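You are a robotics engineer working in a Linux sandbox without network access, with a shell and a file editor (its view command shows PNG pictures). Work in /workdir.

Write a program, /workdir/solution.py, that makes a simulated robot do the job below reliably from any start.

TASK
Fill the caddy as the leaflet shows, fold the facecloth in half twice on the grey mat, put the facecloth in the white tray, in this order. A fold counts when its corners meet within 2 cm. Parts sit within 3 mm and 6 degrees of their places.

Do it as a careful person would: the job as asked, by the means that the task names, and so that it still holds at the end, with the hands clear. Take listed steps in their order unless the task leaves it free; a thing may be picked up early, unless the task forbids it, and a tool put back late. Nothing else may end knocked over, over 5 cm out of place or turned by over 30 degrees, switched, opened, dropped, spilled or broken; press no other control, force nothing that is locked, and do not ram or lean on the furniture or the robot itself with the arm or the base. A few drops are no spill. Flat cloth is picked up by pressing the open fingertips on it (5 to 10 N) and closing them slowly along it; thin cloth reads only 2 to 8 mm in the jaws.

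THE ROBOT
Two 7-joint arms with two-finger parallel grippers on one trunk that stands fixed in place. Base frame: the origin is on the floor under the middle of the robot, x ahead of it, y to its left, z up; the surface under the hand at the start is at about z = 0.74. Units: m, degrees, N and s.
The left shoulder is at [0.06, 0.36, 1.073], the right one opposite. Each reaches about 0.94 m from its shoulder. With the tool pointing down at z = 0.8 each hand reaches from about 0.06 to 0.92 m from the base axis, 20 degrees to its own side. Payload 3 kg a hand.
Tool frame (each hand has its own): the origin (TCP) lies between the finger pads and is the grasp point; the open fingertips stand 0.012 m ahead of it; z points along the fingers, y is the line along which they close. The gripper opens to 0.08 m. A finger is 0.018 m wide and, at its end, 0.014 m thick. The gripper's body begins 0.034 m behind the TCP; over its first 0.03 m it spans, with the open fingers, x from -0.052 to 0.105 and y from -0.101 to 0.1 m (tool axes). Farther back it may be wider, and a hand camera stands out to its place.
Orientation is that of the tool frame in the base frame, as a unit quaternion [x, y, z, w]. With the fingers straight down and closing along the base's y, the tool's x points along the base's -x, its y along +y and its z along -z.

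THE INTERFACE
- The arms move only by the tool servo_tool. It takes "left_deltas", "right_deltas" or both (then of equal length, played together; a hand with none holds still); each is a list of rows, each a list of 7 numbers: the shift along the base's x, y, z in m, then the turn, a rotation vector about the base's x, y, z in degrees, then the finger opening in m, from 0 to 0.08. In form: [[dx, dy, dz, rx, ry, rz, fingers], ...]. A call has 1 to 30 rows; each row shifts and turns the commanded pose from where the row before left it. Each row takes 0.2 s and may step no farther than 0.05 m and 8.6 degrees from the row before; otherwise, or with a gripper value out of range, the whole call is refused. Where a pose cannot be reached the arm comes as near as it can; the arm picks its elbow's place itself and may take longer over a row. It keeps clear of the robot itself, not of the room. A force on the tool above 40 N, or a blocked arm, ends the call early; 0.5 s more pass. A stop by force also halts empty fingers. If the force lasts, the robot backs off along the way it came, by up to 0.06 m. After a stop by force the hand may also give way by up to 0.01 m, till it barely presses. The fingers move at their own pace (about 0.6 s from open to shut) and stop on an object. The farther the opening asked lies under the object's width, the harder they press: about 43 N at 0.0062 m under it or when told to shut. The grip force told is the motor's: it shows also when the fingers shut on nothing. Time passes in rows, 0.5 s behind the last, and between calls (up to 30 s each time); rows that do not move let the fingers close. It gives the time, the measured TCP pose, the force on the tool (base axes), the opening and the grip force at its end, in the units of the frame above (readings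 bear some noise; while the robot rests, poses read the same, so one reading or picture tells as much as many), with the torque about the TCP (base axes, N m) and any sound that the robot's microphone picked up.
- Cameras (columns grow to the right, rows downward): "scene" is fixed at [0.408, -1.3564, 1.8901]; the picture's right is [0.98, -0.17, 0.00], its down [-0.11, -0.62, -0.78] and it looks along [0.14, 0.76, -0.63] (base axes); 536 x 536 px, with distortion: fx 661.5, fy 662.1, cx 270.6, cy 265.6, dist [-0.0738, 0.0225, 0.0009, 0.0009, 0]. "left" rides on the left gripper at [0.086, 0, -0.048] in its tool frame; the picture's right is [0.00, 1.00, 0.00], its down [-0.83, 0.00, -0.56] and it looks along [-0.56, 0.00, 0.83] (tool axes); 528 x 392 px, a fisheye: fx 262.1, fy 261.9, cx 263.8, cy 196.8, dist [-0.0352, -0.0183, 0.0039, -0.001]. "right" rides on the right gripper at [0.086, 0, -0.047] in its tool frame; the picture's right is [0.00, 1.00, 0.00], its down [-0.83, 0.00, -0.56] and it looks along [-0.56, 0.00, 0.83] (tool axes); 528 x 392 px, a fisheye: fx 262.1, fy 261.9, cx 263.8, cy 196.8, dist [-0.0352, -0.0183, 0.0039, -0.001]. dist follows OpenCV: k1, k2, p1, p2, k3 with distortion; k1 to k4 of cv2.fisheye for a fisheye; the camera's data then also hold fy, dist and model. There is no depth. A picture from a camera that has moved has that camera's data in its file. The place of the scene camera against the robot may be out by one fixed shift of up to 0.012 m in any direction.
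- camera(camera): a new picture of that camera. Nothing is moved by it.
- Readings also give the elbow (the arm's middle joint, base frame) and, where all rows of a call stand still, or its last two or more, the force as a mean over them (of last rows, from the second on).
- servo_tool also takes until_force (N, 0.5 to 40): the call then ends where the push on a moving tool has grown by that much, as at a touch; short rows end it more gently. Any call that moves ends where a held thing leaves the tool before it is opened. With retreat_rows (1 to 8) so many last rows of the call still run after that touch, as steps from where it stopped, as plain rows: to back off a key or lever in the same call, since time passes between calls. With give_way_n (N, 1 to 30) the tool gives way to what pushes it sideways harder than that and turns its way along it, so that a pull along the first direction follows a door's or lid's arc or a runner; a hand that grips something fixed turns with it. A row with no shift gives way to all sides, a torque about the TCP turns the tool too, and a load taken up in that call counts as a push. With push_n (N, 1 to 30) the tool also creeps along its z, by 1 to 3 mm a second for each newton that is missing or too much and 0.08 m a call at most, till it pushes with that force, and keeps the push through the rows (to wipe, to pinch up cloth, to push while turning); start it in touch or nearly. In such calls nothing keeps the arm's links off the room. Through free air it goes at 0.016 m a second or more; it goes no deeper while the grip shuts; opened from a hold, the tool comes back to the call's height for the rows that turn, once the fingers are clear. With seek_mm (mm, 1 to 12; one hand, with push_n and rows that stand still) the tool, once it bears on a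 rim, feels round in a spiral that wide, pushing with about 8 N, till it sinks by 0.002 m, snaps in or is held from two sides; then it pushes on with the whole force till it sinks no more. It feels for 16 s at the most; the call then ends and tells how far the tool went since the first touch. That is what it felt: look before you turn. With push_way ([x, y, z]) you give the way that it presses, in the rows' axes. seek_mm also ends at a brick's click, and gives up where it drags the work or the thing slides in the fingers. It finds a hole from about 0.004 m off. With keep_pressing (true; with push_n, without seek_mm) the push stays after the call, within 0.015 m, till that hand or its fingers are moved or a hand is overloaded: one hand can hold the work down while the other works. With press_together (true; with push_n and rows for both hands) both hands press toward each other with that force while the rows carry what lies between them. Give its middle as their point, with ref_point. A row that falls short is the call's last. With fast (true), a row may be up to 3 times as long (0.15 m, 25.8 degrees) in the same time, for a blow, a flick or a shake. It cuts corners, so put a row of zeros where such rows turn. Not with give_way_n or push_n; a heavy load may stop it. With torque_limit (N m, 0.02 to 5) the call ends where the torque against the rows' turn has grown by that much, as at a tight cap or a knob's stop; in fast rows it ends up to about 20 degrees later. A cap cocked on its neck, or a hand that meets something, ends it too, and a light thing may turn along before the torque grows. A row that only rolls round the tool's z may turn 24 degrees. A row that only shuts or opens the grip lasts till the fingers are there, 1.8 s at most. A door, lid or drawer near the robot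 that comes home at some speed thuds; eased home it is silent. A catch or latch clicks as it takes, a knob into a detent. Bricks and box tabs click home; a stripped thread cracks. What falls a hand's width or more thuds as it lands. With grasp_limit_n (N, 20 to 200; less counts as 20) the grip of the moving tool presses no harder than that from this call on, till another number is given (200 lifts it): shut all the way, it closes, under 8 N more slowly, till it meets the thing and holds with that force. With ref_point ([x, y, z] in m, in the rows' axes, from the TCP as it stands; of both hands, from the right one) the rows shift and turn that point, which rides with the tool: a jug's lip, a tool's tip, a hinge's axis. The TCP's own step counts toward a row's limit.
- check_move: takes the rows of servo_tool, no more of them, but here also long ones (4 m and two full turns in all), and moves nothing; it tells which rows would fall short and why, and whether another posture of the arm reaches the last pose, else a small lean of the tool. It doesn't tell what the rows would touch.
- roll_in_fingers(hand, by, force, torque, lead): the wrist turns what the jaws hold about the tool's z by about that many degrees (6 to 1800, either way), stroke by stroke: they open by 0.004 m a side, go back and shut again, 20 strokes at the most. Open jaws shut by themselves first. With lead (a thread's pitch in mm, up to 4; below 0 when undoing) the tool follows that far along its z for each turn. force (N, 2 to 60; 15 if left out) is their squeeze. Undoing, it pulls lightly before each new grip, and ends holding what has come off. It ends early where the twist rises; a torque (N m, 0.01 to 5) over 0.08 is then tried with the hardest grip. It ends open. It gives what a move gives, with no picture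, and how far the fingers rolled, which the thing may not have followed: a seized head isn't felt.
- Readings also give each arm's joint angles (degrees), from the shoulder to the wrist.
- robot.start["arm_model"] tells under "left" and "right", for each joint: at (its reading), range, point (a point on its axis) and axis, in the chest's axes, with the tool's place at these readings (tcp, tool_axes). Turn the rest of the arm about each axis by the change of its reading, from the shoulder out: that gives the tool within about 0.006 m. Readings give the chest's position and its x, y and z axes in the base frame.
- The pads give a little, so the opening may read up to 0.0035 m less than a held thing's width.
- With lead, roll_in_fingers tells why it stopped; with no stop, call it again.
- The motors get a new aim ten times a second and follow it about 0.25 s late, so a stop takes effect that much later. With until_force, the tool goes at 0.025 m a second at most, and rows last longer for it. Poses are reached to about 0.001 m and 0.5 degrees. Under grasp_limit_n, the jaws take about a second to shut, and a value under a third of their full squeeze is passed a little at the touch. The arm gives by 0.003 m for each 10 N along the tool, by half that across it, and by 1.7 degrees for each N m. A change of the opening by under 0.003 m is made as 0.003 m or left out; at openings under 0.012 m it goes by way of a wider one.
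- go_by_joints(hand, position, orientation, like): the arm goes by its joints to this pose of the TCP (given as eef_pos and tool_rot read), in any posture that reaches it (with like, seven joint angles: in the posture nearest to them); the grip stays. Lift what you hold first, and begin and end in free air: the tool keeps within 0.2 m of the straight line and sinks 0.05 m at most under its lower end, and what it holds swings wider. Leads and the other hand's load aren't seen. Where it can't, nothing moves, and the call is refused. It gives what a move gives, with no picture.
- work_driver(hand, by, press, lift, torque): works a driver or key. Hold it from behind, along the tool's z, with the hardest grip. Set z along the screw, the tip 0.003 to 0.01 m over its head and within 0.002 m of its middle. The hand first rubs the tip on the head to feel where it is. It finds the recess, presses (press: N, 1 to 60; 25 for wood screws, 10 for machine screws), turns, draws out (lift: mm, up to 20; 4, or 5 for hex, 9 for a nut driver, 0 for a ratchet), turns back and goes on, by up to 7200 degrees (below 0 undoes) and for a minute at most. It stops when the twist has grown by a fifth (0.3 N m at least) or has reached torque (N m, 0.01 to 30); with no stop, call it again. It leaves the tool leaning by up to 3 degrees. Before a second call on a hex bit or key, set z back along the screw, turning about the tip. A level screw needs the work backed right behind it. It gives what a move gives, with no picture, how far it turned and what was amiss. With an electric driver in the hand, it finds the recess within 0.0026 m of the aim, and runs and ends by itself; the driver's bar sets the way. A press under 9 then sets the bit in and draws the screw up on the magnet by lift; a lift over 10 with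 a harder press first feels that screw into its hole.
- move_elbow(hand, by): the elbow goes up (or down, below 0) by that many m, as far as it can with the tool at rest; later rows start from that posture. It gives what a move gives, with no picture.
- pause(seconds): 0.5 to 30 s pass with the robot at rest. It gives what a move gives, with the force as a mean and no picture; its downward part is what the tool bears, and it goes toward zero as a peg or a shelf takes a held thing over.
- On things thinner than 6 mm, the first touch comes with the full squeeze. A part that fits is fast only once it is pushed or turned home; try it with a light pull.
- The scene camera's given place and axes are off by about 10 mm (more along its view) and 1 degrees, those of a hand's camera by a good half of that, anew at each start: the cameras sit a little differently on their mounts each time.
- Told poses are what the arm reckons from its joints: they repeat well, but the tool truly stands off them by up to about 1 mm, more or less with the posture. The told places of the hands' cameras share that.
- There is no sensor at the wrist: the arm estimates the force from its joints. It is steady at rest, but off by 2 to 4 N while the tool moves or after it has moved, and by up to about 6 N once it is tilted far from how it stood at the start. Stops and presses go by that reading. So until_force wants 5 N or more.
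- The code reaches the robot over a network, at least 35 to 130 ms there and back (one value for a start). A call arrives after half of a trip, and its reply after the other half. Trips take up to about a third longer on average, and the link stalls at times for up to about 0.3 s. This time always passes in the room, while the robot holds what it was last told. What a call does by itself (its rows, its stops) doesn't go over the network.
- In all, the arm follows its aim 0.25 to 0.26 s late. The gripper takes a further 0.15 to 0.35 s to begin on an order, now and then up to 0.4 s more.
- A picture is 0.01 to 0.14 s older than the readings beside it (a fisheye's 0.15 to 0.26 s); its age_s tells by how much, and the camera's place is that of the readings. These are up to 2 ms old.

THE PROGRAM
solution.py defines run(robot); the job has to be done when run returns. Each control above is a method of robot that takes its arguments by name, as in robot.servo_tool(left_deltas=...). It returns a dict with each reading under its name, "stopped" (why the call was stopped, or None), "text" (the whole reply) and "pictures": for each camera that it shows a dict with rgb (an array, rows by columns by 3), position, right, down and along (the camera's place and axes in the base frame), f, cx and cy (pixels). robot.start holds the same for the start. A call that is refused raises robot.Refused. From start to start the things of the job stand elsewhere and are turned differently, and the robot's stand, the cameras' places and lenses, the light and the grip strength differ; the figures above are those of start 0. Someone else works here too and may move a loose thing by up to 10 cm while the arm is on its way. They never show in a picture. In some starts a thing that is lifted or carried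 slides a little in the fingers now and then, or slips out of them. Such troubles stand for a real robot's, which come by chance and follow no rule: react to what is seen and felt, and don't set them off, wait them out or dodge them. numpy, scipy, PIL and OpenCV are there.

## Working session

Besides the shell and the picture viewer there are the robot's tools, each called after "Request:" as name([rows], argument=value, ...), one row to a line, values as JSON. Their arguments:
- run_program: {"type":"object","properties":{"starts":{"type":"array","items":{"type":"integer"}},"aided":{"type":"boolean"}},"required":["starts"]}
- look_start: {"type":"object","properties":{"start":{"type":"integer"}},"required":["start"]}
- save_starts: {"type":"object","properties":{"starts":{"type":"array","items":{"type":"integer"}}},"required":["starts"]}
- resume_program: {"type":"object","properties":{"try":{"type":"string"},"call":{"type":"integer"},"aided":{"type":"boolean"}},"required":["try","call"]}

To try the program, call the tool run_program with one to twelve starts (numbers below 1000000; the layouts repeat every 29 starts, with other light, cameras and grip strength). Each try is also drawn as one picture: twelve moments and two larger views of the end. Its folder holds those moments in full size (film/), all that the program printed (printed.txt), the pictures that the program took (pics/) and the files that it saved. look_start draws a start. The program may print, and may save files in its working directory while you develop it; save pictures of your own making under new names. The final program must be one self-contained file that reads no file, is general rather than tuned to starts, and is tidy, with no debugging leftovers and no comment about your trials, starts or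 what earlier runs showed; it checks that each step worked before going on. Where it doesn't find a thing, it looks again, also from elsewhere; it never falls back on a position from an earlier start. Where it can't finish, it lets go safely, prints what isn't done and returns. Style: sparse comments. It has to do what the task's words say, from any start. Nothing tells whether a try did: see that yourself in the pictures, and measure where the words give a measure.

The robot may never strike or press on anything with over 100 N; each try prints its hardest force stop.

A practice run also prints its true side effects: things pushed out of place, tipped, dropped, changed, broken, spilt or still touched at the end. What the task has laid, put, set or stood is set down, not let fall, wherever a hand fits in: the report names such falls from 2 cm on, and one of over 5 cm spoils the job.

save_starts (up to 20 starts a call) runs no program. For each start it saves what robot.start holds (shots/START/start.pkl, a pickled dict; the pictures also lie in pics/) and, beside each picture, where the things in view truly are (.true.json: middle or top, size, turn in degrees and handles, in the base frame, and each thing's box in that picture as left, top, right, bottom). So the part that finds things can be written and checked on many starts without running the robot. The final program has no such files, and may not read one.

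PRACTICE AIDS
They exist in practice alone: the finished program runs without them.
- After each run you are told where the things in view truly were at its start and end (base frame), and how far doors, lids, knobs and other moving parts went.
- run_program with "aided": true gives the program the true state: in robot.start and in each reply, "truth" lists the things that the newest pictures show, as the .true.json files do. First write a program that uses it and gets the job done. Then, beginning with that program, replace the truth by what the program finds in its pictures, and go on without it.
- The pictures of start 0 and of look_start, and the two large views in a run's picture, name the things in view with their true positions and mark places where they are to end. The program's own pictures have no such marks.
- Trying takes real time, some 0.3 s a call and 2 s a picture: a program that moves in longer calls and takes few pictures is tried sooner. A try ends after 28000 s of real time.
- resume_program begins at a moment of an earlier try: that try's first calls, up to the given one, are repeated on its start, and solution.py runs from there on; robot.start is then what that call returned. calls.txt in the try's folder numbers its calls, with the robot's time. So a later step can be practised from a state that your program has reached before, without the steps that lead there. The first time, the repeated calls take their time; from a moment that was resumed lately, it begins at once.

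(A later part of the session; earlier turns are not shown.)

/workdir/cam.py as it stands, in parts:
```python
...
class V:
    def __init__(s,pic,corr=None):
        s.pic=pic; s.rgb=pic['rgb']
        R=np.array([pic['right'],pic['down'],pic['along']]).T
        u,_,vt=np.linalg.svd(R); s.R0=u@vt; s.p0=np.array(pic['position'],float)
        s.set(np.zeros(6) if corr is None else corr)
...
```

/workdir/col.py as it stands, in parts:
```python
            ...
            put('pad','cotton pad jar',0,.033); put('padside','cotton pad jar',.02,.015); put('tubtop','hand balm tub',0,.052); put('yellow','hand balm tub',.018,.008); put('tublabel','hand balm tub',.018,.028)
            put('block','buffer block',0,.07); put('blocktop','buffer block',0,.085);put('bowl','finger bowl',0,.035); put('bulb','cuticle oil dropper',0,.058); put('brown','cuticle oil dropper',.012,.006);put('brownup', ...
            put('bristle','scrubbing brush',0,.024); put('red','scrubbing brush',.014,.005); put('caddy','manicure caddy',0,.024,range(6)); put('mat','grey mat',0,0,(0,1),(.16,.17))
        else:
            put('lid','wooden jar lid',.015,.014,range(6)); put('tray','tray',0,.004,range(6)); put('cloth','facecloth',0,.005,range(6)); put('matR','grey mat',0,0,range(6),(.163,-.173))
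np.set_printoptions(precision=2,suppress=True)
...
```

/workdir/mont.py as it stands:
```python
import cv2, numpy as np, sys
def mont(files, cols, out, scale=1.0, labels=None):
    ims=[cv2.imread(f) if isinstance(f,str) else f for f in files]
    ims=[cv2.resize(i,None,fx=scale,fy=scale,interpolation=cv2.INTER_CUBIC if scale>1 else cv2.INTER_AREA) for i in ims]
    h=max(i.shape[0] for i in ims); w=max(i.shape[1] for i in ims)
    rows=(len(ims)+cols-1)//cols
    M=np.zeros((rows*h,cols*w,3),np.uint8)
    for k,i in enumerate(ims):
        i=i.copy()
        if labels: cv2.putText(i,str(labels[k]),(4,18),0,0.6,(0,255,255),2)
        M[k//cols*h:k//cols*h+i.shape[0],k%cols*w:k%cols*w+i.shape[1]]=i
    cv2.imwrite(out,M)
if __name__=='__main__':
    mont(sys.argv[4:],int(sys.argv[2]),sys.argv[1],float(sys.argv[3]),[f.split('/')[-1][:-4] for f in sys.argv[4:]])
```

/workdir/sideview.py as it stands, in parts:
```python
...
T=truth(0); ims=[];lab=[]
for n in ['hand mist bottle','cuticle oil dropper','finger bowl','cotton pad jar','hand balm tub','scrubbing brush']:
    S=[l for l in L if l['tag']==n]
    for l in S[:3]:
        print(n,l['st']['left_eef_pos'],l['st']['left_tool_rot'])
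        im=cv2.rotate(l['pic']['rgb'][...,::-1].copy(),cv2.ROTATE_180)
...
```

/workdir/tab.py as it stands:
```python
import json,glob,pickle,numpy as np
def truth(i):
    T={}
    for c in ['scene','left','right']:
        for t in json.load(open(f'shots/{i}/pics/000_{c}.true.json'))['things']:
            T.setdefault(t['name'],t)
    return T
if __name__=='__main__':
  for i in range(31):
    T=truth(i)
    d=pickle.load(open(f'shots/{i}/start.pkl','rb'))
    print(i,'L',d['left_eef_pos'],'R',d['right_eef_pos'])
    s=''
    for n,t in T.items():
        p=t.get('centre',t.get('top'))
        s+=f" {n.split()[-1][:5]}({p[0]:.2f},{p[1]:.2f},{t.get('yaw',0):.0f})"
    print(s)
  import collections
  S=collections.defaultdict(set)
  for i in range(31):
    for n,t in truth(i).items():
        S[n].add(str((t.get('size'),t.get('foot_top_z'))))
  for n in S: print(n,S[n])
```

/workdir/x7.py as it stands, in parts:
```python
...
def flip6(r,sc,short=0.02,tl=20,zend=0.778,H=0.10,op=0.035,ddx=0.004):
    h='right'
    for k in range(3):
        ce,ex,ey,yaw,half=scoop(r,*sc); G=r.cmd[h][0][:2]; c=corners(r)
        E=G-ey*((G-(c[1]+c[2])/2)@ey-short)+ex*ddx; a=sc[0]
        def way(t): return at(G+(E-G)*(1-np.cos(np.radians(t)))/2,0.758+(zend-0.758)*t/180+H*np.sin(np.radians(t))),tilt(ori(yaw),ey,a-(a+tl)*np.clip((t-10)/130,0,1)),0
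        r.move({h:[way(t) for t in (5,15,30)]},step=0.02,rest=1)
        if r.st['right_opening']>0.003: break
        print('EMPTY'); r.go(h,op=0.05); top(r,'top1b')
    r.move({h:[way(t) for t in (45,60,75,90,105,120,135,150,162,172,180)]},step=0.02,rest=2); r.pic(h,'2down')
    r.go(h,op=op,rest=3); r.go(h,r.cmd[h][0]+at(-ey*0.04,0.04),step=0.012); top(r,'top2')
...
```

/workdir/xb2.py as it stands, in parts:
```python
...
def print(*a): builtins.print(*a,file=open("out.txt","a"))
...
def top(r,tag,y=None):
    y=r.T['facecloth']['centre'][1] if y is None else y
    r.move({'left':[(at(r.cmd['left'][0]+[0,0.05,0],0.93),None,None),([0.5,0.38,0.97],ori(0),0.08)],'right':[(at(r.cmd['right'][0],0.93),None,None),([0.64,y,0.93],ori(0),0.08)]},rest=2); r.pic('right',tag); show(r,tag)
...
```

View /workdir/v/a.png

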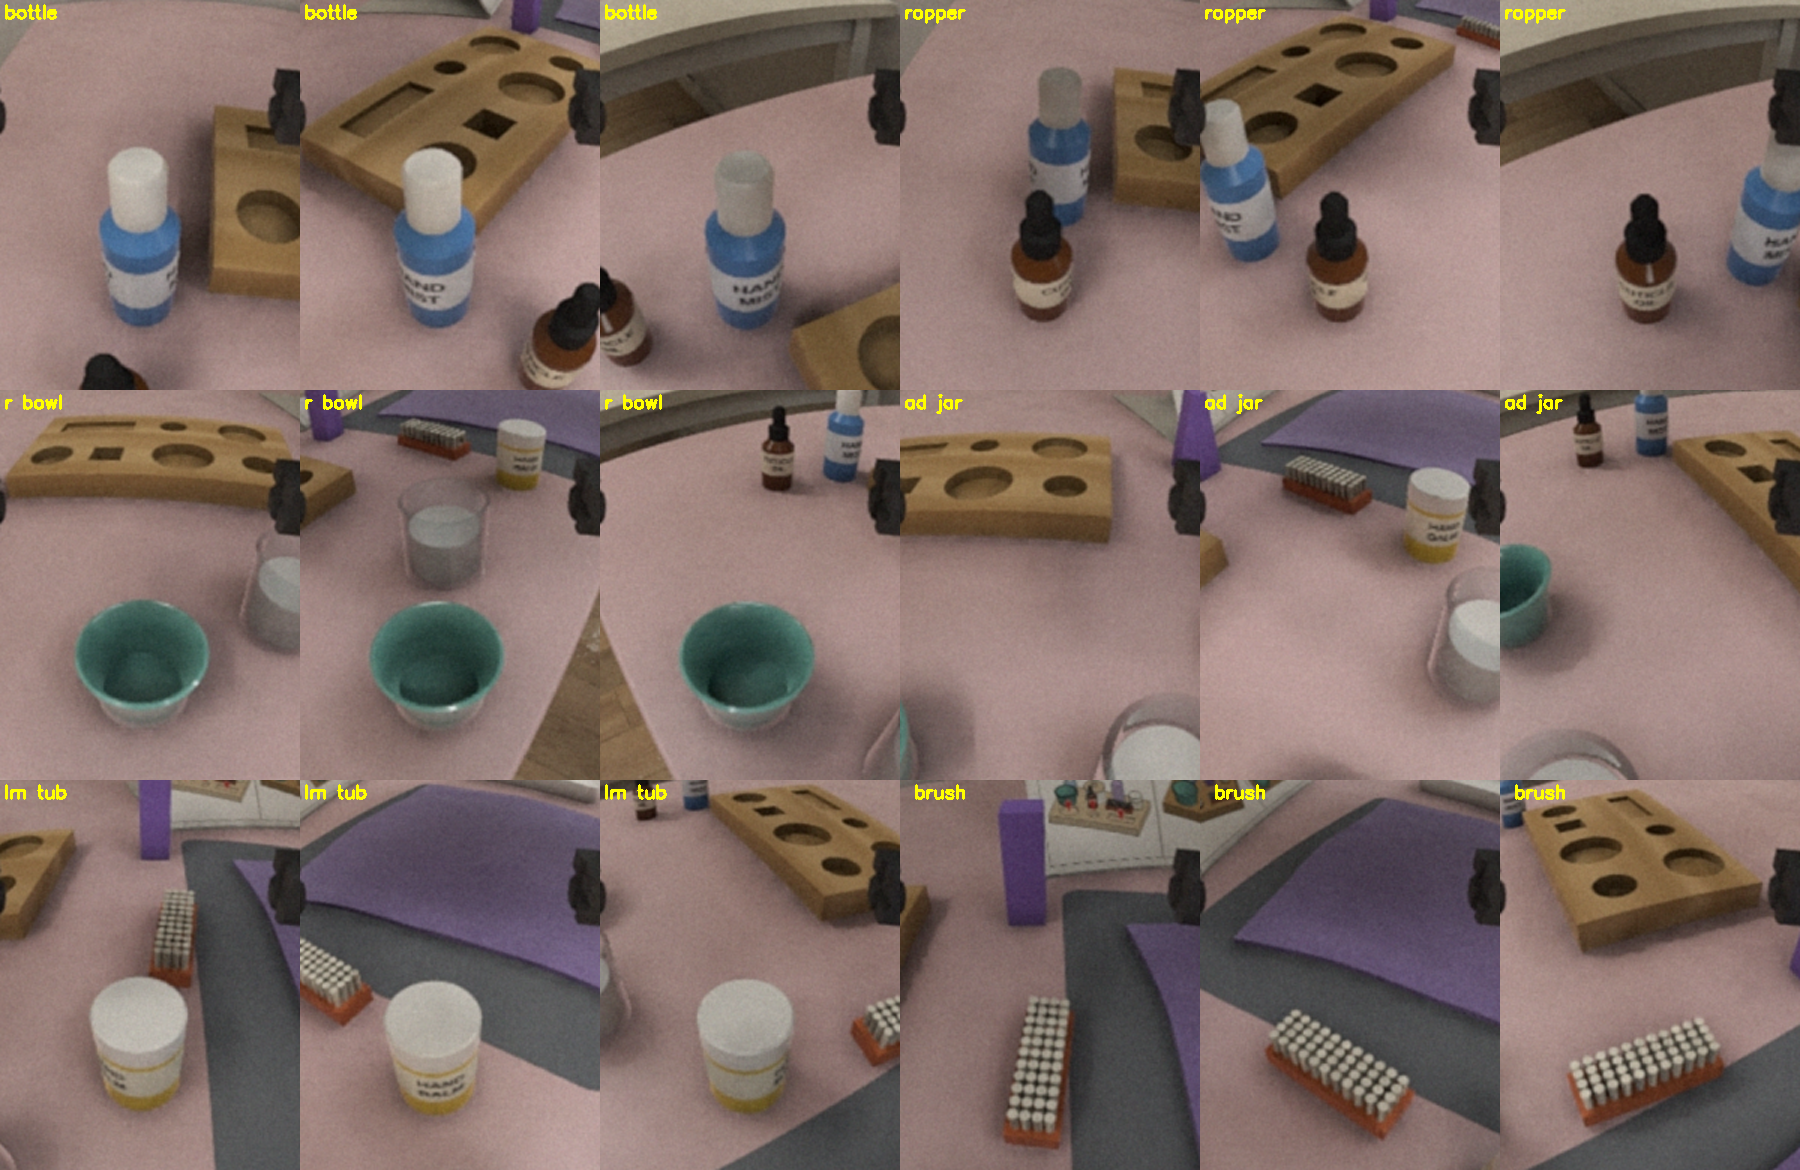

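```bash
mkdir -p /workdir/src; cd /workdir; cat > src/10_shapes.py <<'E'
"""Fill the manicure caddy, fold the facecloth twice on the mat and lay it in the tray."""
import cv2
import numpy as np
from scipy.optimize import least_squares
from scipy.spatial.transform import Rotation as Rot

TABLE = 0.74
HANDS = ('left', 'right')
SIDE = {'left': 1, 'right': -1}
UP = np.array([0.0, 0.0, 1.0])

# Mean and spread of log(R/G), log(B/G) and log brightness, relative to the table top.
COLOURS = {
    'pink': ((0.0, 0.0, -0.15), (0.04, 0.04, 0.45)),
    'white': ((-0.13, -0.03, 0.0), (0.04, 0.045, 0.45)),
    'grey': ((-0.19, 0.045, -0.6), (0.045, 0.04, 0.35)),
    'cloth': ((0.02, 0.33, -0.7), (0.05, 0.08, 0.45)),
    'violet': ((0.12, 0.56, -0.6), (0.07, 0.09, 0.6)),
    'blue': ((-0.6, 0.36, -0.45), (0.2, 0.12, 0.5)),
    'teal': ((-0.58, -0.05, -0.8), (0.16, 0.07, 0.6)),
    'wood': ((0.08, -0.42, -0.6), (0.06, 0.1, 0.5)),
    'yellow': ((0.0, -0.9, -0.6), (0.07, 0.3, 0.45)),
    'red': ((0.55, -0.33, -0.9), (0.2, 0.16, 0.55)),
    'black': ((-0.1, -0.03, -1.8), (0.12, 0.1, 0.4)),
}

# Pockets in the caddy's frame: u, v, size, depth (mm).
POCKETS = {
    'bottle': (-84.5, 31.9, 30.4, 12), 'jar': (-22.0, 29.9, 50.4, 12),
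    'block': (39.6, 31.9, (25.7, 25.7), 16), 'tub': (87.3, 31.9, 36.5, 12),
    'bowl': (-74.5, -33.6, 46.1, 8), 'dropper': (-10.1, -35.7, 25.5, 12),
    'brush': (61.4, -33.7, (70.6, 24.9), 6),
}

# Convex pieces from the foot up: surface, z0, z1, size at z0, size at z1 (mm; a pair is a box).
SHAPES = {
    'bottle': [('blue', 0, 20, 30, 30), ('white', 20, 48, 30, 30), ('blue', 48, 58, 30, 30),
               ('blue', 58, 65, 30, 18), ('white', 65, 86, 18.3, 18.3)],
    'jar': [('glass', 0, 50, 50, 50), ('white', 3, 33, 41, 41), ('light', 33, 33, 41, 41)],
    'block': [('violet', 0, 85, (25, 25), (25, 25))],
    'tub': [('yellow', 0, 14, 36, 36), ('white', 14, 36, 36, 36), ('yellow', 36, 39, 36, 36),
            ('white', 39, 52, 37, 37)],
    'bowl': [('glaze', 0, 33, 44, 50), ('teal', 33, 35, 55, 55)],
    'dropper': [('red', 0, 11, 25, 25), ('label', 11, 31, 25, 25), ('red', 31, 38, 25, 25),
                ('red', 38, 45, 25, 14), ('black', 45, 54, 15, 15), ('black', 54, 70, 10, 9)],
    'brush': [('red', 0, 10, (70, 24), (70, 24)), ('white', 10, 24, (66, 21), (66, 21))],
    'lid': [('wood', 0, 7, 43, 43), ('wood', 7, 14, 52, 52), ('wood', 14, 27, 13, 13)],
    'caddy': [('wood', 0, 24, (233.4, 134.1), (233.4, 134.1))]
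    + [('dark', 24, 24, size, size, (u, v)) for u, v, size, _ in POCKETS.values()],
    'mat': [('grey', 0, 0, (340, 360, 15), (340, 360, 15))],
    'tray': [('white', 0, 30, (200, 200, 15), (200, 200, 15))],
}


def unit(v):
    return np.asarray(v, float) / np.linalg.norm(v)


def at(p, z):
    return np.array([p[0], p[1], z])


def spin(degrees):
    return Rot.from_euler('z', degrees, degrees=True)


def heading(degrees):
    return np.array([np.cos(np.radians(degrees)), np.sin(np.radians(degrees))])


def bearing(v):
    return np.degrees(np.arctan2(v[1], v[0]))


def wrap(angle, period=360):
    return (angle + period / 2) % period - period / 2


def section(size):
    """Outline of a circle, a box or a box with rounded corners, in mm."""
    if np.isscalar(size):
        return heading(np.arange(0, 360, 7.5)).T * size / 2
    radius = size[2] if len(size) > 2 else 0
    half = np.array(size[:2]) / 2 - radius
    arcs = [half * sign + radius * heading(90 * k + np.linspace(0, 90, 5 if radius else 1)).T
            for k, sign in enumerate([(1, 1), (-1, 1), (-1, -1), (1, -1)])]
    return np.vstack(arcs)


class Piece:
    def __init__(self, surface, z0, z1, size0, size1, middle=(0, 0)):
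        self.surface = surface
        self.rings = np.array([np.c_[section(s) + middle, np.full(len(section(s)), z)]
                               for s, z in ((size0, z0), (size1, z1))]) / 1000


class Thing:
    """A rigid thing: its pieces, the middle of its foot and its attitude."""

    def __init__(self, name, p=(0, 0, TABLE), q=None):
        self.name = name
        self.pieces = [Piece(*row) for row in SHAPES[name]]
        self.p = np.array(p, float)
        self.q = Rot.identity() if q is None else q
        corners = np.vstack([piece.rings.reshape(-1, 3) for piece in self.pieces])
        self.height = corners[:, 2].max()
        self.radius = np.hypot(corners[:, 0], corners[:, 1]).max()
        size = SHAPES[name][0][3]
        self.period = 0 if np.isscalar(size) else 90 if size[0] == size[1] else 180
        self.support = 0.0

    def world(self, points):
        return points @ self.q.as_matrix().T + self.p

    @property
    def yaw(self):
        return bearing(self.q.apply([1, 0, 0]))

    @property
    def tilt(self):
        return np.degrees(np.arccos(np.clip(self.q.apply(UP)[2], -1, 1)))
E
cat > src/20_vision.py <<'E'


def log_colour(rgb):
    logs = np.log(rgb + 4)
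    return np.stack([logs[..., 0] - logs[..., 1], logs[..., 2] - logs[..., 1], logs.mean(-1)], -1)


def sample(image, uv, how=cv2.INTER_LINEAR):
    flat = uv.reshape(-1, 2).astype(np.float32)
    count = len(flat)
    maps = np.resize(flat, (-(-max(count, 1) // 1024), 1024, 2))
    out = cv2.remap(image, maps, None, how)
    return out.reshape(-1, *image.shape[2:])[:count].reshape(uv.shape[:-1] + image.shape[2:])


def box_corners(x, y, z):
    return np.array([[a, b, c] for a in x for b in y for c in z], float)


def finger_corners(opening, side):
    half = opening / 2
    tip = box_corners((-0.012, 0.012), (half - 0.001, half + 0.016), (-0.01, 0.013))
    root = box_corners((-0.013, 0.013), (half + 0.004, half + 0.028), (-0.034, -0.008))
    return np.vstack([tip, root]) * [1, side, 1]


class Eye:
    """A hand camera: the error of its mount and the colour in which it sees the table."""

    def __init__(self):
        self.error = np.zeros(6)
        self.table = None


class View:
    """One fisheye picture."""

    def __init__(self, picture, eye, tool, opening):
        self.picture, self.eye, self.tool, self.opening = picture, eye, tool, opening
        self.rgb = picture['rgb'].astype(np.float32)
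        left, _, right = np.linalg.svd(np.array([picture[k] for k in ('right', 'down', 'along')]).T)
        self.told_axes = left @ right
        self.aim()
        if eye.table is None:
            eye.table = self.table_colour()
        colour = log_colour(cv2.GaussianBlur(self.rgb, (0, 0), 0.7)) - eye.table
        odds = {name: np.exp(-0.5 * (((colour - mean) / spread) ** 2).sum(-1).clip(0, 60)).astype(np.float32)
                for name, (mean, spread) in COLOURS.items()}
        total = sum(odds.values()) + 1e-6
        self.share = {name: value / total for name, value in odds.items()}
        self.share['light'] = self.share['white']
        self.clear = self.clear_part()

    def aim(self):
        self.axes = self.told_axes @ Rot.from_rotvec(self.eye.error[3:]).as_matrix()
        self.p = np.array(self.picture['position']) + self.told_axes @ self.eye.error[:3]

    def project(self, points):
        q = (points - self.p) @ self.axes
        k = self.picture['dist']
        r = np.hypot(q[..., 0], q[..., 1]) + 1e-12
        t = np.minimum(np.arctan2(r, q[..., 2]), 1.6)
        t2 = t * t
        scale = t * (1 + t2 * (k[0] + t2 * (k[1] + t2 * (k[2] + t2 * k[3])))) / r
        return np.stack([self.picture['f'] * scale * q[..., 0] + self.picture['cx'],
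                         self.picture['fy'] * scale * q[..., 1] + self.picture['cy']], -1)

    def table_colour(self):
        x, y = np.meshgrid(np.arange(0.56, 0.88, 0.004), np.arange(-0.3, 0.3, 0.004) + self.p[1])
        rgb = sample(cv2.GaussianBlur(self.rgb, (0, 0), 1.5), self.project(np.stack([x, y, 0 * x + TABLE], -1)))
        colour = log_colour(rgb.reshape(-1, 3))
        reddish = (colour[:, 0] > 0.07) & (abs(colour[:, 1]) < 0.16) & (colour[:, 2] > 4.3)
        return np.median(colour[reddish] if reddish.any() else colour, 0)

    def fill(self, canvas, points, value):
        hull = cv2.convexHull(self.project(points).astype(np.float32))
        cv2.fillConvexPoly(canvas, np.round(hull * 16).astype(np.int32), value, shift=4)

    def clear_part(self):
        """Pixels within the lens that the gripper doesn't hide."""
        rows, columns = np.indices(self.rgb.shape[:2])
        inside = np.hypot(columns - self.picture['cx'], rows - self.picture['cy']) < 0.95 * self.picture['f']
        clear = (inside & (rows > 2) & (rows < 0.88 * len(rows))).astype(np.uint8)
        for side in (1, -1):
            self.fill(clear, self.tool[0] + self.tool[1].apply(finger_corners(self.opening, side)), 0)
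        return clear

    def paint(self, things):
        """Number of the piece seen at each pixel, and the list of pieces with their things."""
        canvas = np.zeros(self.clear.shape, np.uint8)
        pieces = [(None, None)]
        for thing in sorted(things, key=lambda t: (t.radius < 0.1, -np.linalg.norm((t.p - self.p)[:2]))):
            for piece in thing.pieces:
                self.fill(canvas, thing.world(dense(piece.rings)), len(pieces))
                pieces.append((thing, piece))
        return canvas, pieces

    def contour(self, thing, piece):
        """Points along the outline of a piece: in its own frame, in the picture, and their outward normals."""
        points = dense(piece.rings)
        uv = self.project(thing.world(points))
        corners = points[cv2.convexHull(uv.astype(np.float32), returnPoints=False)[:, 0]]
        corners = np.vstack([corners, corners[:1]])
        outline = self.project(thing.world(corners))
        along = np.r_[0, np.cumsum(np.linalg.norm(np.diff(outline, axis=0), axis=1))]
        steps = np.arange(1, along[-1] - 1, max(3, along[-1] / 150))
        before, local, after = (np.stack([np.interp(steps + d, along, c) for c in corners.T], -1) for d in (-1, 0, 1))
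        tangent = self.project(thing.world(after)) - self.project(thing.world(before))
        length = np.linalg.norm(tangent, axis=1)
        normal = tangent[:, ::-1] * [1, -1] / (length[:, None] + 1e-9)
        smooth = length > 1.9
        return local[smooth], self.project(thing.world(local))[smooth], normal[smooth]

    def edges(self, thing, scene, reach):
        """Edges found near the outline of a thing: its points, where they are seen, normals, number sought."""
        canvas, pieces = scene
        surfaces = np.array([piece.surface if piece else '' for _, piece in pieces])
        found, sought = [], 0
        for number, (owner, piece) in enumerate(pieces):
            if owner is not thing or piece.surface not in (*self.share, 'dark'):
                continue
            local, uv, normal = self.contour(thing, piece)
            inner, outer = (sample(canvas, uv + d * normal, cv2.INTER_NEAREST) for d in (-1.5, 2))
            keep = (inner == number) & (surfaces[outer] != piece.surface)
            for d in (-3, 3):
                keep &= sample(self.clear, uv + d * normal, cv2.INTER_NEAREST) > 0
            if keep.any():
                local, uv, normal = local[keep], uv[keep], normal[keep]
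                offset, good = self.step_along(uv, normal, piece.surface, reach)
                found.append(np.c_[local, uv + normal * offset[:, None], normal][good])
                sought += len(uv)
        found = np.vstack(found) if found else np.zeros((0, 7))
        return found[:, :3], found[:, 3:5], found[:, 5:], sought

    def step_along(self, uv, normal, surface, reach):
        """Distance along each normal to where the surface ends, and whether it clearly does."""
        s = np.arange(-reach - 4, reach + 4.1, 0.5)
        lines = uv[:, None] + normal[:, None] * s[:, None]
        across = normal[:, None, ::-1] * [1, -1]
        rgb = sum(sample(self.rgb, lines + d * across, cv2.INTER_CUBIC) for d in (-1, 0, 1)) / 3
        if surface in ('dark', 'light'):
            level = np.log(rgb.mean(-1).clip(1)) * (1 if surface == 'light' else -1)
            drop = (level[:, 5:-11] - level[:, 11:-5]) * 5
            drop *= sample(self.share['wood'], lines[:, 13:-3]) if surface == 'dark' else sample(
                self.share['white'], lines[:, 3:-13])
        else:
            level = sample(self.share[surface], lines)
            drop = level[:, 3:-13] - level[:, 13:-3]
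        rows = np.arange(len(uv))
        best = (drop * (1 - 0.3 * (s[8:-8] / reach) ** 2)).argmax(1) + 8
        window = rgb[rows[:, None], best[:, None] + np.arange(-8, 9)]
        contrast = window[:, 2:5].mean(1) - window[:, 12:15].mean(1)
        level = (window * contrast[:, None]).sum(-1)
        slope = level[:, :-4] - level[:, 4:]
        peak = slope[:, 2:-2].argmax(1) + 2
        a, b, c = (slope[rows, peak + d] for d in (-1, 0, 1))
        offset = s[best] + 0.5 * (peak - 6 + np.clip(0.5 * (a - c) / np.minimum(a - 2 * b + c, -1e-6), -1, 1))
        return offset, (drop[rows, best - 8] > 0.4) & (b >= a) & (b >= c)


def dense(rings):
    """The corners of a piece, with more points along long edges, which the lens bends."""
    following = np.roll(rings, -1, axis=1)
    count = int(np.linalg.norm(following - rings, axis=2).max() / 0.015) + 1
    return np.vstack([(rings + (following - rings) * k / count).reshape(-1, 3) for k in range(count)])


def fit(things, views, slack, reaches=(6, 3, 2), others=(), eye=None):
    """Move things (and an eye's mount) until their outlines lie on the edges seen.

    slack is how far each of the shifts (m) and turns (degrees) about the base axes may be out.
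    """
    scale = np.tile(np.array(slack) * [1, 1, 1, *[np.pi / 180] * 3], (len(things), 1))
    scale[[thing.period == 0 for thing in things], 5] = 0
    scale = np.r_[scale.ravel(), np.array([0.006] * 3 + [0.012] * 3) * (eye is not None)]
    free = np.flatnonzero(scale)
    first = [(thing.p, thing.q) for thing in things]
    mount = eye.error if eye else None

    def apply(x):
        change = np.zeros(len(scale))
        change[free] = x * scale[free]
        for thing, (p, q), d in zip(things, first, change.reshape(-1, 6)):
            thing.p, thing.q = p + d[:3], Rot.from_rotvec(d[3:]) * q
        if eye:
            eye.error = mount + change[-6:]
            for view in views:
                view.aim()

    def misses(view, thing, local, uv, normal, _):
        return ((view.project(thing.world(local)) - uv) * normal).sum(1)

    def residuals(x):
        apply(x)
        return np.concatenate([misses(*match) for match in matches] + [x])

    x = np.zeros(len(free))
    for reach in reaches:
        matches = []
        for view in views:
            scene = view.paint([*things, *others])
            matches += [(view, thing, *view.edges(thing, scene, reach)) for thing in things]
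        x = least_squares(residuals, x, loss='cauchy', f_scale=reach / 4, diff_step=1e-4, xtol=1e-3, ftol=1e-4,
                          max_nfev=15).x
        apply(x)
    for thing in things:
        own = [match for match in matches if match[1] is thing]
        thing.support = sum((abs(misses(*m)) < 1.2).sum() for m in own) / max(sum(m[-1] for m in own), 15)
E
cat > src/25_search.py <<'E'


def probes(thing):
    """Points on a thing's coloured faces with their normals, and points on the table around it."""
    rows = []
    pieces = [piece for piece in thing.pieces if piece.surface in (*COLOURS, 'light')]
    for piece in pieces:
        low, high = (ring[np.linspace(0, len(ring), 8, endpoint=False).astype(int)] for ring in piece.rings)
        if thing.period:
            low, high = (np.where(np.arange(8)[:, None] % 2, (ring + np.roll(ring, -1, 0)) / 2, ring)
                         for ring in (low, high))
        outward = high * [1, 1, 0] / np.linalg.norm(high[:, :2], axis=1)[:, None]
        if high[0, 2] - low[0, 2] > 0.005:
            rows += [(piece.surface, p * [0.9, 0.9, 1], n, 1) for p, n in zip((low + high) / 2, outward)]
        if piece is pieces[-1]:
            rows += [(piece.surface, p * [0.75, 0.75, 1], UP, 1) for p in high]
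            rows += [(piece.surface, p + n * 0.008, UP, -0.5) for p, n in zip(high, outward)]
    return rows


def likeness(thing, views, places, yaw):
    """How well the colours seen agree with the thing standing at each of the places."""
    gained, possible = np.zeros(len(places)), np.full(len(places), 0.5)
    turn = spin(yaw).as_matrix()
    for surface, point, normal, sign in probes(thing):
        points = places + turn @ point
        for view in views:
            ray = view.p - points
            uv = view.project(points)
            weight = (ray @ (turn @ normal) / np.linalg.norm(ray, axis=1)).clip(0)
            weight *= sample(view.clear, uv, cv2.INTER_NEAREST)
            gained += sign * weight * sample(view.share[surface], uv)
            possible += weight * (sign > 0)
    return gained / possible


def grid(low, high, step, z=TABLE):
    x, y = np.meshgrid(np.arange(low[0], high[0], step), np.arange(low[1], high[1], step))
    return np.c_[x.ravel(), y.ravel(), np.full(x.size, z)]


def search(thing, views, places, step):
    """Stand the thing at the best of the places and turns; gives its likeness there."""
    for turns in (30, 7.5):
        yaws = np.arange(0, thing.period, turns) if thing.period else [0]
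        scores = np.array([likeness(thing, views, places, yaw) for yaw in yaws])
        k, i = np.unravel_index(scores.argmax(), scores.shape)
        thing.p, thing.q = places[i], spin(yaws[k])
        places = grid(thing.p - 1.5 * step, thing.p + 1.6 * step, step / 3, thing.p[2])
    return scores.max()
E
cat > dev.py <<'E'
import glob,pickle,sys,time,json
exec(''.join(open(f).read() for f in sorted(glob.glob('/workdir/src/*.py'))))
from mont import mont
from tab import truth as truth0
NAMES={'bottle':'hand mist bottle','jar':'cotton pad jar','block':'buffer block','tub':'hand balm tub','bowl':'finger bowl','dropper':'cuticle oil dropper','brush':'scrubbing brush','lid':'wooden jar lid','caddy':'manicure caddy','mat':'grey mat','tray':'tray'}
def mkview(l,eye):
    h=l['cam']; st=l['st']
    v=View(l['pic'],eye,(np.array(st[h+'_eef_pos']),Rot.from_quat(st[h+'_tool_rot'])),st[h+'_opening']); v.tag=l['tag']; return v
def truths(d,L):
    T=truth0(int(d.split('start')[1])%29)
    for l in L:
        for t in l.get('truth') or []: T.setdefault(t['name'],t)
    return T
def tthing(T,n):
    t=T[NAMES[n]]; c=t.get('centre',t.get('top')); return Thing(n,at(c,t['foot_top_z'][0] if 'foot_top_z' in t else TABLE),spin(t['yaw']+(90 if n=='mat' else 0)))
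def draw(v,things,others=(),S=3,reach=3,box=None,pad=15):
    im=cv2.resize(v.rgb[...,::-1].astype(np.uint8),None,fx=S,fy=S,interpolation=cv2.INTER_CUBIC)
    hid=cv2.resize(v.clear,None,fx=S,fy=S,interpolation=cv2.INTER_NEAREST)==0; im[hid,0]=im[hid,0]//2+100
    sc=v.paint([*things,*others]); A=[]
    for t in things:
        for pc in t.pieces:
            _,uv,n=v.contour(t,pc); A.append(uv)
            for u in uv: cv2.circle(im,tuple(np.round((u+.5)*S-.5).astype(int).tolist()),0,(0,0,255),-1)
        loc,uv,n,k=v.edges(t,sc,reach)
        for u in uv: cv2.circle(im,tuple(np.round((u+.5)*S-.5).astype(int).tolist()),1,(0,255,0),-1)
    if box is None:
        A=np.vstack(A); box=[*(A.min(0)-pad).clip(0),*(A.max(0)+pad)]
    b=(np.array(box)*S).astype(int); im=im[b[1]:b[3],b[0]:b[2]]
    return cv2.rotate(np.ascontiguousarray(im),cv2.ROTATE_180)
np.set_printoptions(precision=2,suppress=True,linewidth=200)
E
cat > t1.py <<'E'
from dev import *
E={}
for d in sorted(glob.glob('runs/040*')):
    L=pickle.load(open(d+'/log.pkl','rb')); T=truths(d,L); t0=time.time()
    eye=Eye(); VV=[mkview(l,eye) for l in L if l['cam']=='left']
    c=Thing('caddy'); s=search(c,[VV[0],VV[1],VV[5]],grid((.58,0.0),(.95,.6),.015),.015); t1=time.time()
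    tt=tthing(T,'caddy'); o=f'{d[-2:]} s{s:.2f} {(c.p-tt.p)[:2]*1000} {wrap(c.yaw-tt.yaw,180):.1f}'
    C=[]
    for k in (0,180):
        c2=Thing('caddy',c.p,spin(c.yaw+k)); eye.error=np.zeros(6); [v.aim() for v in VV]
        fit([c2],VV,(.02,.02,0,0,0,10),(16,10,6,3),eye=eye); C.append((c2.support,c2,eye.error))
    _,c,eye.error=max(C,key=lambda a:a[0]); [v.aim() for v in VV]; fit([c],VV,(.02,.02,0,0,0,10),(3,2),eye=eye)
    print(o,np.array([a[0] for a in C]),f'{c.support:.2f}',(c.p-tt.p)[:2]*1000,f'{wrap(c.yaw-tt.yaw):.1f}',eye.error[:3]*1000,np.degrees(eye.error[3:]),f'{t1-t0:.1f} {time.time()-t1:.1f}',eye.table)
    E[d]=(eye,c)
pickle.dump({d:(e.error,e.table,c.p,c.yaw) for d,(e,c) in E.items()},open('v/cal.pkl','wb'))
E
python3 t1.py
```

```text
31 s0.73 [ 2.5 10.5] -2.0 [0.99 0.44] 0.99 [-0.59  0.31] 0.1 [-1.92 -6.05 -4.48] [-0.28 -0.83  0.2 ] 2.4 2.5 [ 0.16 -0.02  5.08]
32 s0.71 [ 1.5 -3.5] 6.0 [0.4  0.98] 0.99 [0.42 0.57] 0.2 [5.62 1.56 6.56] [ 0.13  0.14 -0.1 ] 1.7 2.1 [ 0.16 -0.    5.28]
34 s0.73 [-5.5  6.5] -5.0 [0.42 0.99] 0.99 [-0.7   0.41] 0.1 [-0.16 -0.02 -0.48] [-0.35 -0.02 -0.34] 1.5 2.6 [0.11 0.04 5.1 ]
35 s0.73 [-4.5  1.5] 1.5 [0.99 0.43] 0.99 [-0.05  1.  ] 0.3 [ 1.15 -5.31 -1.82] [-0.5   0.76 -0.02] 1.5 1.5 [ 0.2  -0.06  5.14]
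36 s0.72 [-0.5 -5.5] 1.5 [0.98 0.4 ] 0.98 [-0.13 -0.72] 0.5 [8.06 7.15 5.29] [ 0.38 -0.1  -0.62] 1.5 1.7 [ 0.19 -0.04  5.06]
37 s0.72 [-13.5   7.5] -4.5 [0.42 0.97] 0.97 [-0.47  0.15] -0.3 [-3.6   2.92 -6.29] [-0.49 -0.08 -0.82] 1.4 2.0 [ 0.11 -0.03  5.12]
38 s0.73 [-0.5  1.5] 0.0 [0.97 0.42] 0.97 [-0.1   0.48] -0.1 [ 5.18 -2.46 -5.7 ] [ 0.36 -0.29  0.01] 1.7 2.0 [ 0.17 -0.04  5.05]
40 s0.73 [-2.5 -5.5] 1.5 [0.43 0.98] 0.99 [ 0.09 -0.17] 0.4 [-1.48  0.07  7.27] [-0.25  0.92  0.4 ] 1.4 1.5 [ 0.21 -0.02  4.93]
45 s0.77 [0.5 1.5] -2.0 [0.99 0.42] 0.99 [-0.38  0.15] 0.5 [ 1.03 -5.13  0.92] [-0.18  0.07 -0.03] 1.7 2.1 [ 0.15 -0.02  4.96]
49 s0.68 [ 1.5 -8.5] 1.0 [0.97 0.42] 0.97 [0.76 1.01] -0.0 [ 3.4  -1.84  0.46] [-0.62  0.84  0.48] 1.8 1.9 [0.15 0.   5.28]
54 s0.72 [-3.5  5.5] -0.5 [0.4  0.97] 0.97 [-1.06 -0.15] 0.6 [-0.6   0.3   5.75] [-0.16 -0.06  0.56] 2.0 2.0 [ 0.17 -0.04  5.17]
56 s0.75 [-7.5  2.5] -2.0 [0.99 0.44] 0.99 [1.03 1.42] 0.4 [ -1.08   3.85 -13.5 ] [0.33 0.61 0.47] 1.4 2.0 [ 0.16 -0.    5.16]
```

```bash
cd /workdir; cat > t2.py <<'E'
from dev import *
C=pickle.load(open('v/cal.pkl','rb')); ORD=['bottle','block','bowl','brush','dropper','tub','jar']
for d in sorted(glob.glob('runs/040*')):
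    L=pickle.load(open(d+'/log.pkl','rb')); T=truths(d,L); t0=time.time()
    eye=Eye(); eye.error,eye.table=C[d][:2]; VV=[mkview(l,eye) for l in L if l['cam']=='left']; c=Thing('caddy',C[d][2],spin(C[d][3]))
    P=grid((.5,0.0),(.9,.72),.007); TH=[]; o=d[-2:]
    for n in ORD:
        t=Thing(n); s=search(t,[VV[0],VV[1],VV[5]],P,.007); TH.append(t); t.s=s; t.p0=t.p
        P=P[np.linalg.norm(P-t.p,axis=1)>0.03]
    for t in TH:
        fit([t],VV,(.01,.01,0,0,0,10),(4,2),others=[c]+[u for u in TH if u is not t]); tt=tthing(T,t.name)
        o+=f" {t.name[:4]} {t.s:.2f} {np.linalg.norm(t.p0-tt.p)*1000:.0f} {np.linalg.norm(t.p-tt.p)*1000:.1f} {t.support:.2f}"+(f" {wrap(t.yaw-tt.yaw,t.period):.0f}" if t.period else '')+' |'
    print(o,f'{time.time()-t0:.1f}')
E
python3 t2.py
cat > t3.py <<'E'
from dev import *
L=pickle.load(open('runs/005_start1/log.pkl','rb')); eye=Eye(); T=truth0(1)
d=pickle.load(open('shots/1/start.pkl','rb'))
v0=View(d['pictures']['left'],eye,(np.array(d['left_eef_pos']),Rot.from_quat(d['left_tool_rot'])),0.08)
V={l['tag']:(mkview(l,eye),l) for l in L if l['cam']=='left'}
c=tthing(T,'caddy'); VV=[v0]+[V[k][0] for k in ('hover cotton pad jar','over cotton pad jar','hover hand mist bottle','over hand mist bottle','hover hand balm tub','over hand balm tub')]
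fit([c],VV,(.02,.02,0,0,0,10),(16,10,6,3,2),eye=eye); print(c.support,c.p,eye.error*1000); pickle.dump((eye.error,eye.table),open('v/cal5.pkl','wb'))
ims=[]
for n in ['bottle','jar','tub','block','lid','brush','dropper','bowl']:
    v,l=V[('pre ' if n!='bowl' else 'hover ')+NAMES[n]]; v.aim(); t=tthing({x['name']:x for x in l['truth']},n); p=t.p
    vh=V['hover '+NAMES[n]][0]; vh.aim()
    fit([t],[v,vh],(.01,.01,0,0,0,10),(4,2)); print(n,(t.p-p)*1000,t.support)
    ims.append(draw(v,[t],S=3,box=(164,140,364,360) if n!='bowl' else (164,60,364,280))[:,60:-60] if n not in('brush',) else draw(v,[t],S=3,box=(164,140,324,360)))
mont(ims,4,'v/a.png')
E
python3 t3.py
```

```text
31 bott 0.89 2 0.2 0.66 | bloc 0.83 2 0.6 0.95 -1 | bowl 0.94 5 0.6 0.78 | brus 0.77 2 1.8 0.51 1 | drop 0.72 1 0.5 0.79 | tub 0.84 2 0.8 0.74 | jar 0.82 2 0.7 0.59 | 4.6
32 bott 0.83 1 0.8 0.78 | bloc 0.75 3 0.7 1.00 -0 | bowl 0.95 6 1.5 0.72 | brus 0.83 4 1.4 0.58 -0 | drop 0.67 2 1.3 0.69 | tub 0.86 2 0.5 0.65 | jar 0.82 3 1.6 0.53 | 4.1
34 bott 0.86 2 1.2 0.64 | bloc 0.81 1 0.3 0.98 1 | bowl 0.93 7 1.6 0.58 | brus 0.73 1 1.2 0.55 -0 | drop 0.54 2 0.5 0.77 | tub 0.87 2 0.2 0.66 | jar 0.81 3 1.6 0.54 | 4.0
35 bott 0.85 1 0.9 0.71 | bloc 0.80 1 0.8 0.93 0 | bowl 0.94 5 2.7 0.72 | brus 0.80 1 0.7 0.47 1 | drop 0.57 1 0.9 0.80 | tub 0.88 1 1.0 0.62 | jar 0.79 3 0.6 0.52 | 4.4
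36 bott 0.84 2 1.8 0.74 | bloc 0.84 2 0.6 0.99 1 | bowl 0.94 4 1.7 0.66 | brus 0.75 5 2.0 0.40 4 | drop 0.55 1 1.2 0.78 | tub 0.79 2 1.4 0.53 | jar 0.83 3 0.8 0.61 | 5.2
37 bott 0.90 2 0.6 0.81 | bloc 0.76 9 0.5 0.59 9 | bowl 0.95 4 0.9 0.61 | brus 0.82 1 0.4 0.51 0 | drop 0.55 3 1.3 0.75 | tub 0.85 3 0.2 0.78 | jar 0.80 4 1.6 0.60 | 4.4
38 bott 0.88 1 0.3 0.76 | bloc 0.75 3 1.0 0.80 1 | bowl 0.93 3 0.7 0.61 | brus 0.81 0 0.7 0.48 0 | drop 0.63 1 0.6 0.74 | tub 0.80 1 0.3 0.77 | jar 0.81 4 1.0 0.58 | 4.0
40 bott 0.87 1 0.3 0.72 | bloc 0.83 2 1.4 0.96 0 | bowl 0.95 5 0.9 0.72 | brus 0.67 1 1.0 0.56 0 | drop 0.63 2 1.1 0.80 | tub 0.86 1 0.7 0.74 | jar 0.80 2 1.9 0.64 | 4.2
45 bott 0.90 4 2.0 0.79 | bloc 0.77 4 1.2 0.99 -1 | bowl 0.95 3 1.7 0.62 | brus 0.73 5 1.1 0.45 1 | drop 0.53 1 1.1 0.70 | tub 0.87 1 0.5 0.75 | jar 0.77 3 2.1 0.71 | 4.0
49 bott 0.88 2 0.8 0.60 | bloc 0.76 2 1.2 0.93 -0 | bowl 0.96 1 1.8 0.69 | brus 0.78 1 1.3 0.52 -0 | drop 0.63 2 1.2 0.69 | tub 0.84 3 1.1 0.69 | jar 0.76 3 0.4 0.55 | 4.6
54 bott 0.90 1 1.0 0.59 | bloc 0.83 1 0.8 0.96 -1 | bowl 0.91 4 1.5 0.58 | brus 0.82 2 0.8 0.47 -2 | drop 0.60 2 0.5 0.70 | tub 0.77 2 1.4 0.68 | jar 0.68 3 3.2 0.62 | 3.9
56 bott 0.85 3 1.2 0.84 | bloc 0.82 2 1.4 0.96 -0 | bowl 0.95 4 1.3 0.72 | brus 0.79 2 2.7 0.46 -0 | drop 0.69 3 1.7 0.82 | tub 0.85 1 1.8 0.58 | jar 0.81 3 2.5 0.54 | 4.6
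0.5519507186858317 [0.78 0.29 0.74] [-3.79  2.82  4.31 -7.9   4.02  0.48]
bottle [-3.34 -1.9   0.  ] 0.4409937888198758
jar [-3.29 -2.19  0.  ] 0.22764227642276422
tub [-2.55  0.29  0.  ] 0.7566666666666667
block [-3.07 -0.62  0.  ] 0.8843537414965986
lid [-2.65 -1.85  0.  ] 0.5665024630541872
brush [-0.12 -2.4   0.  ] 0.3183673469387755
dropper [-1.5  -2.44  0.  ] 0.4863636363636364
bowl [-3.07 -2.97  0.  ] 0.956989247311828
```

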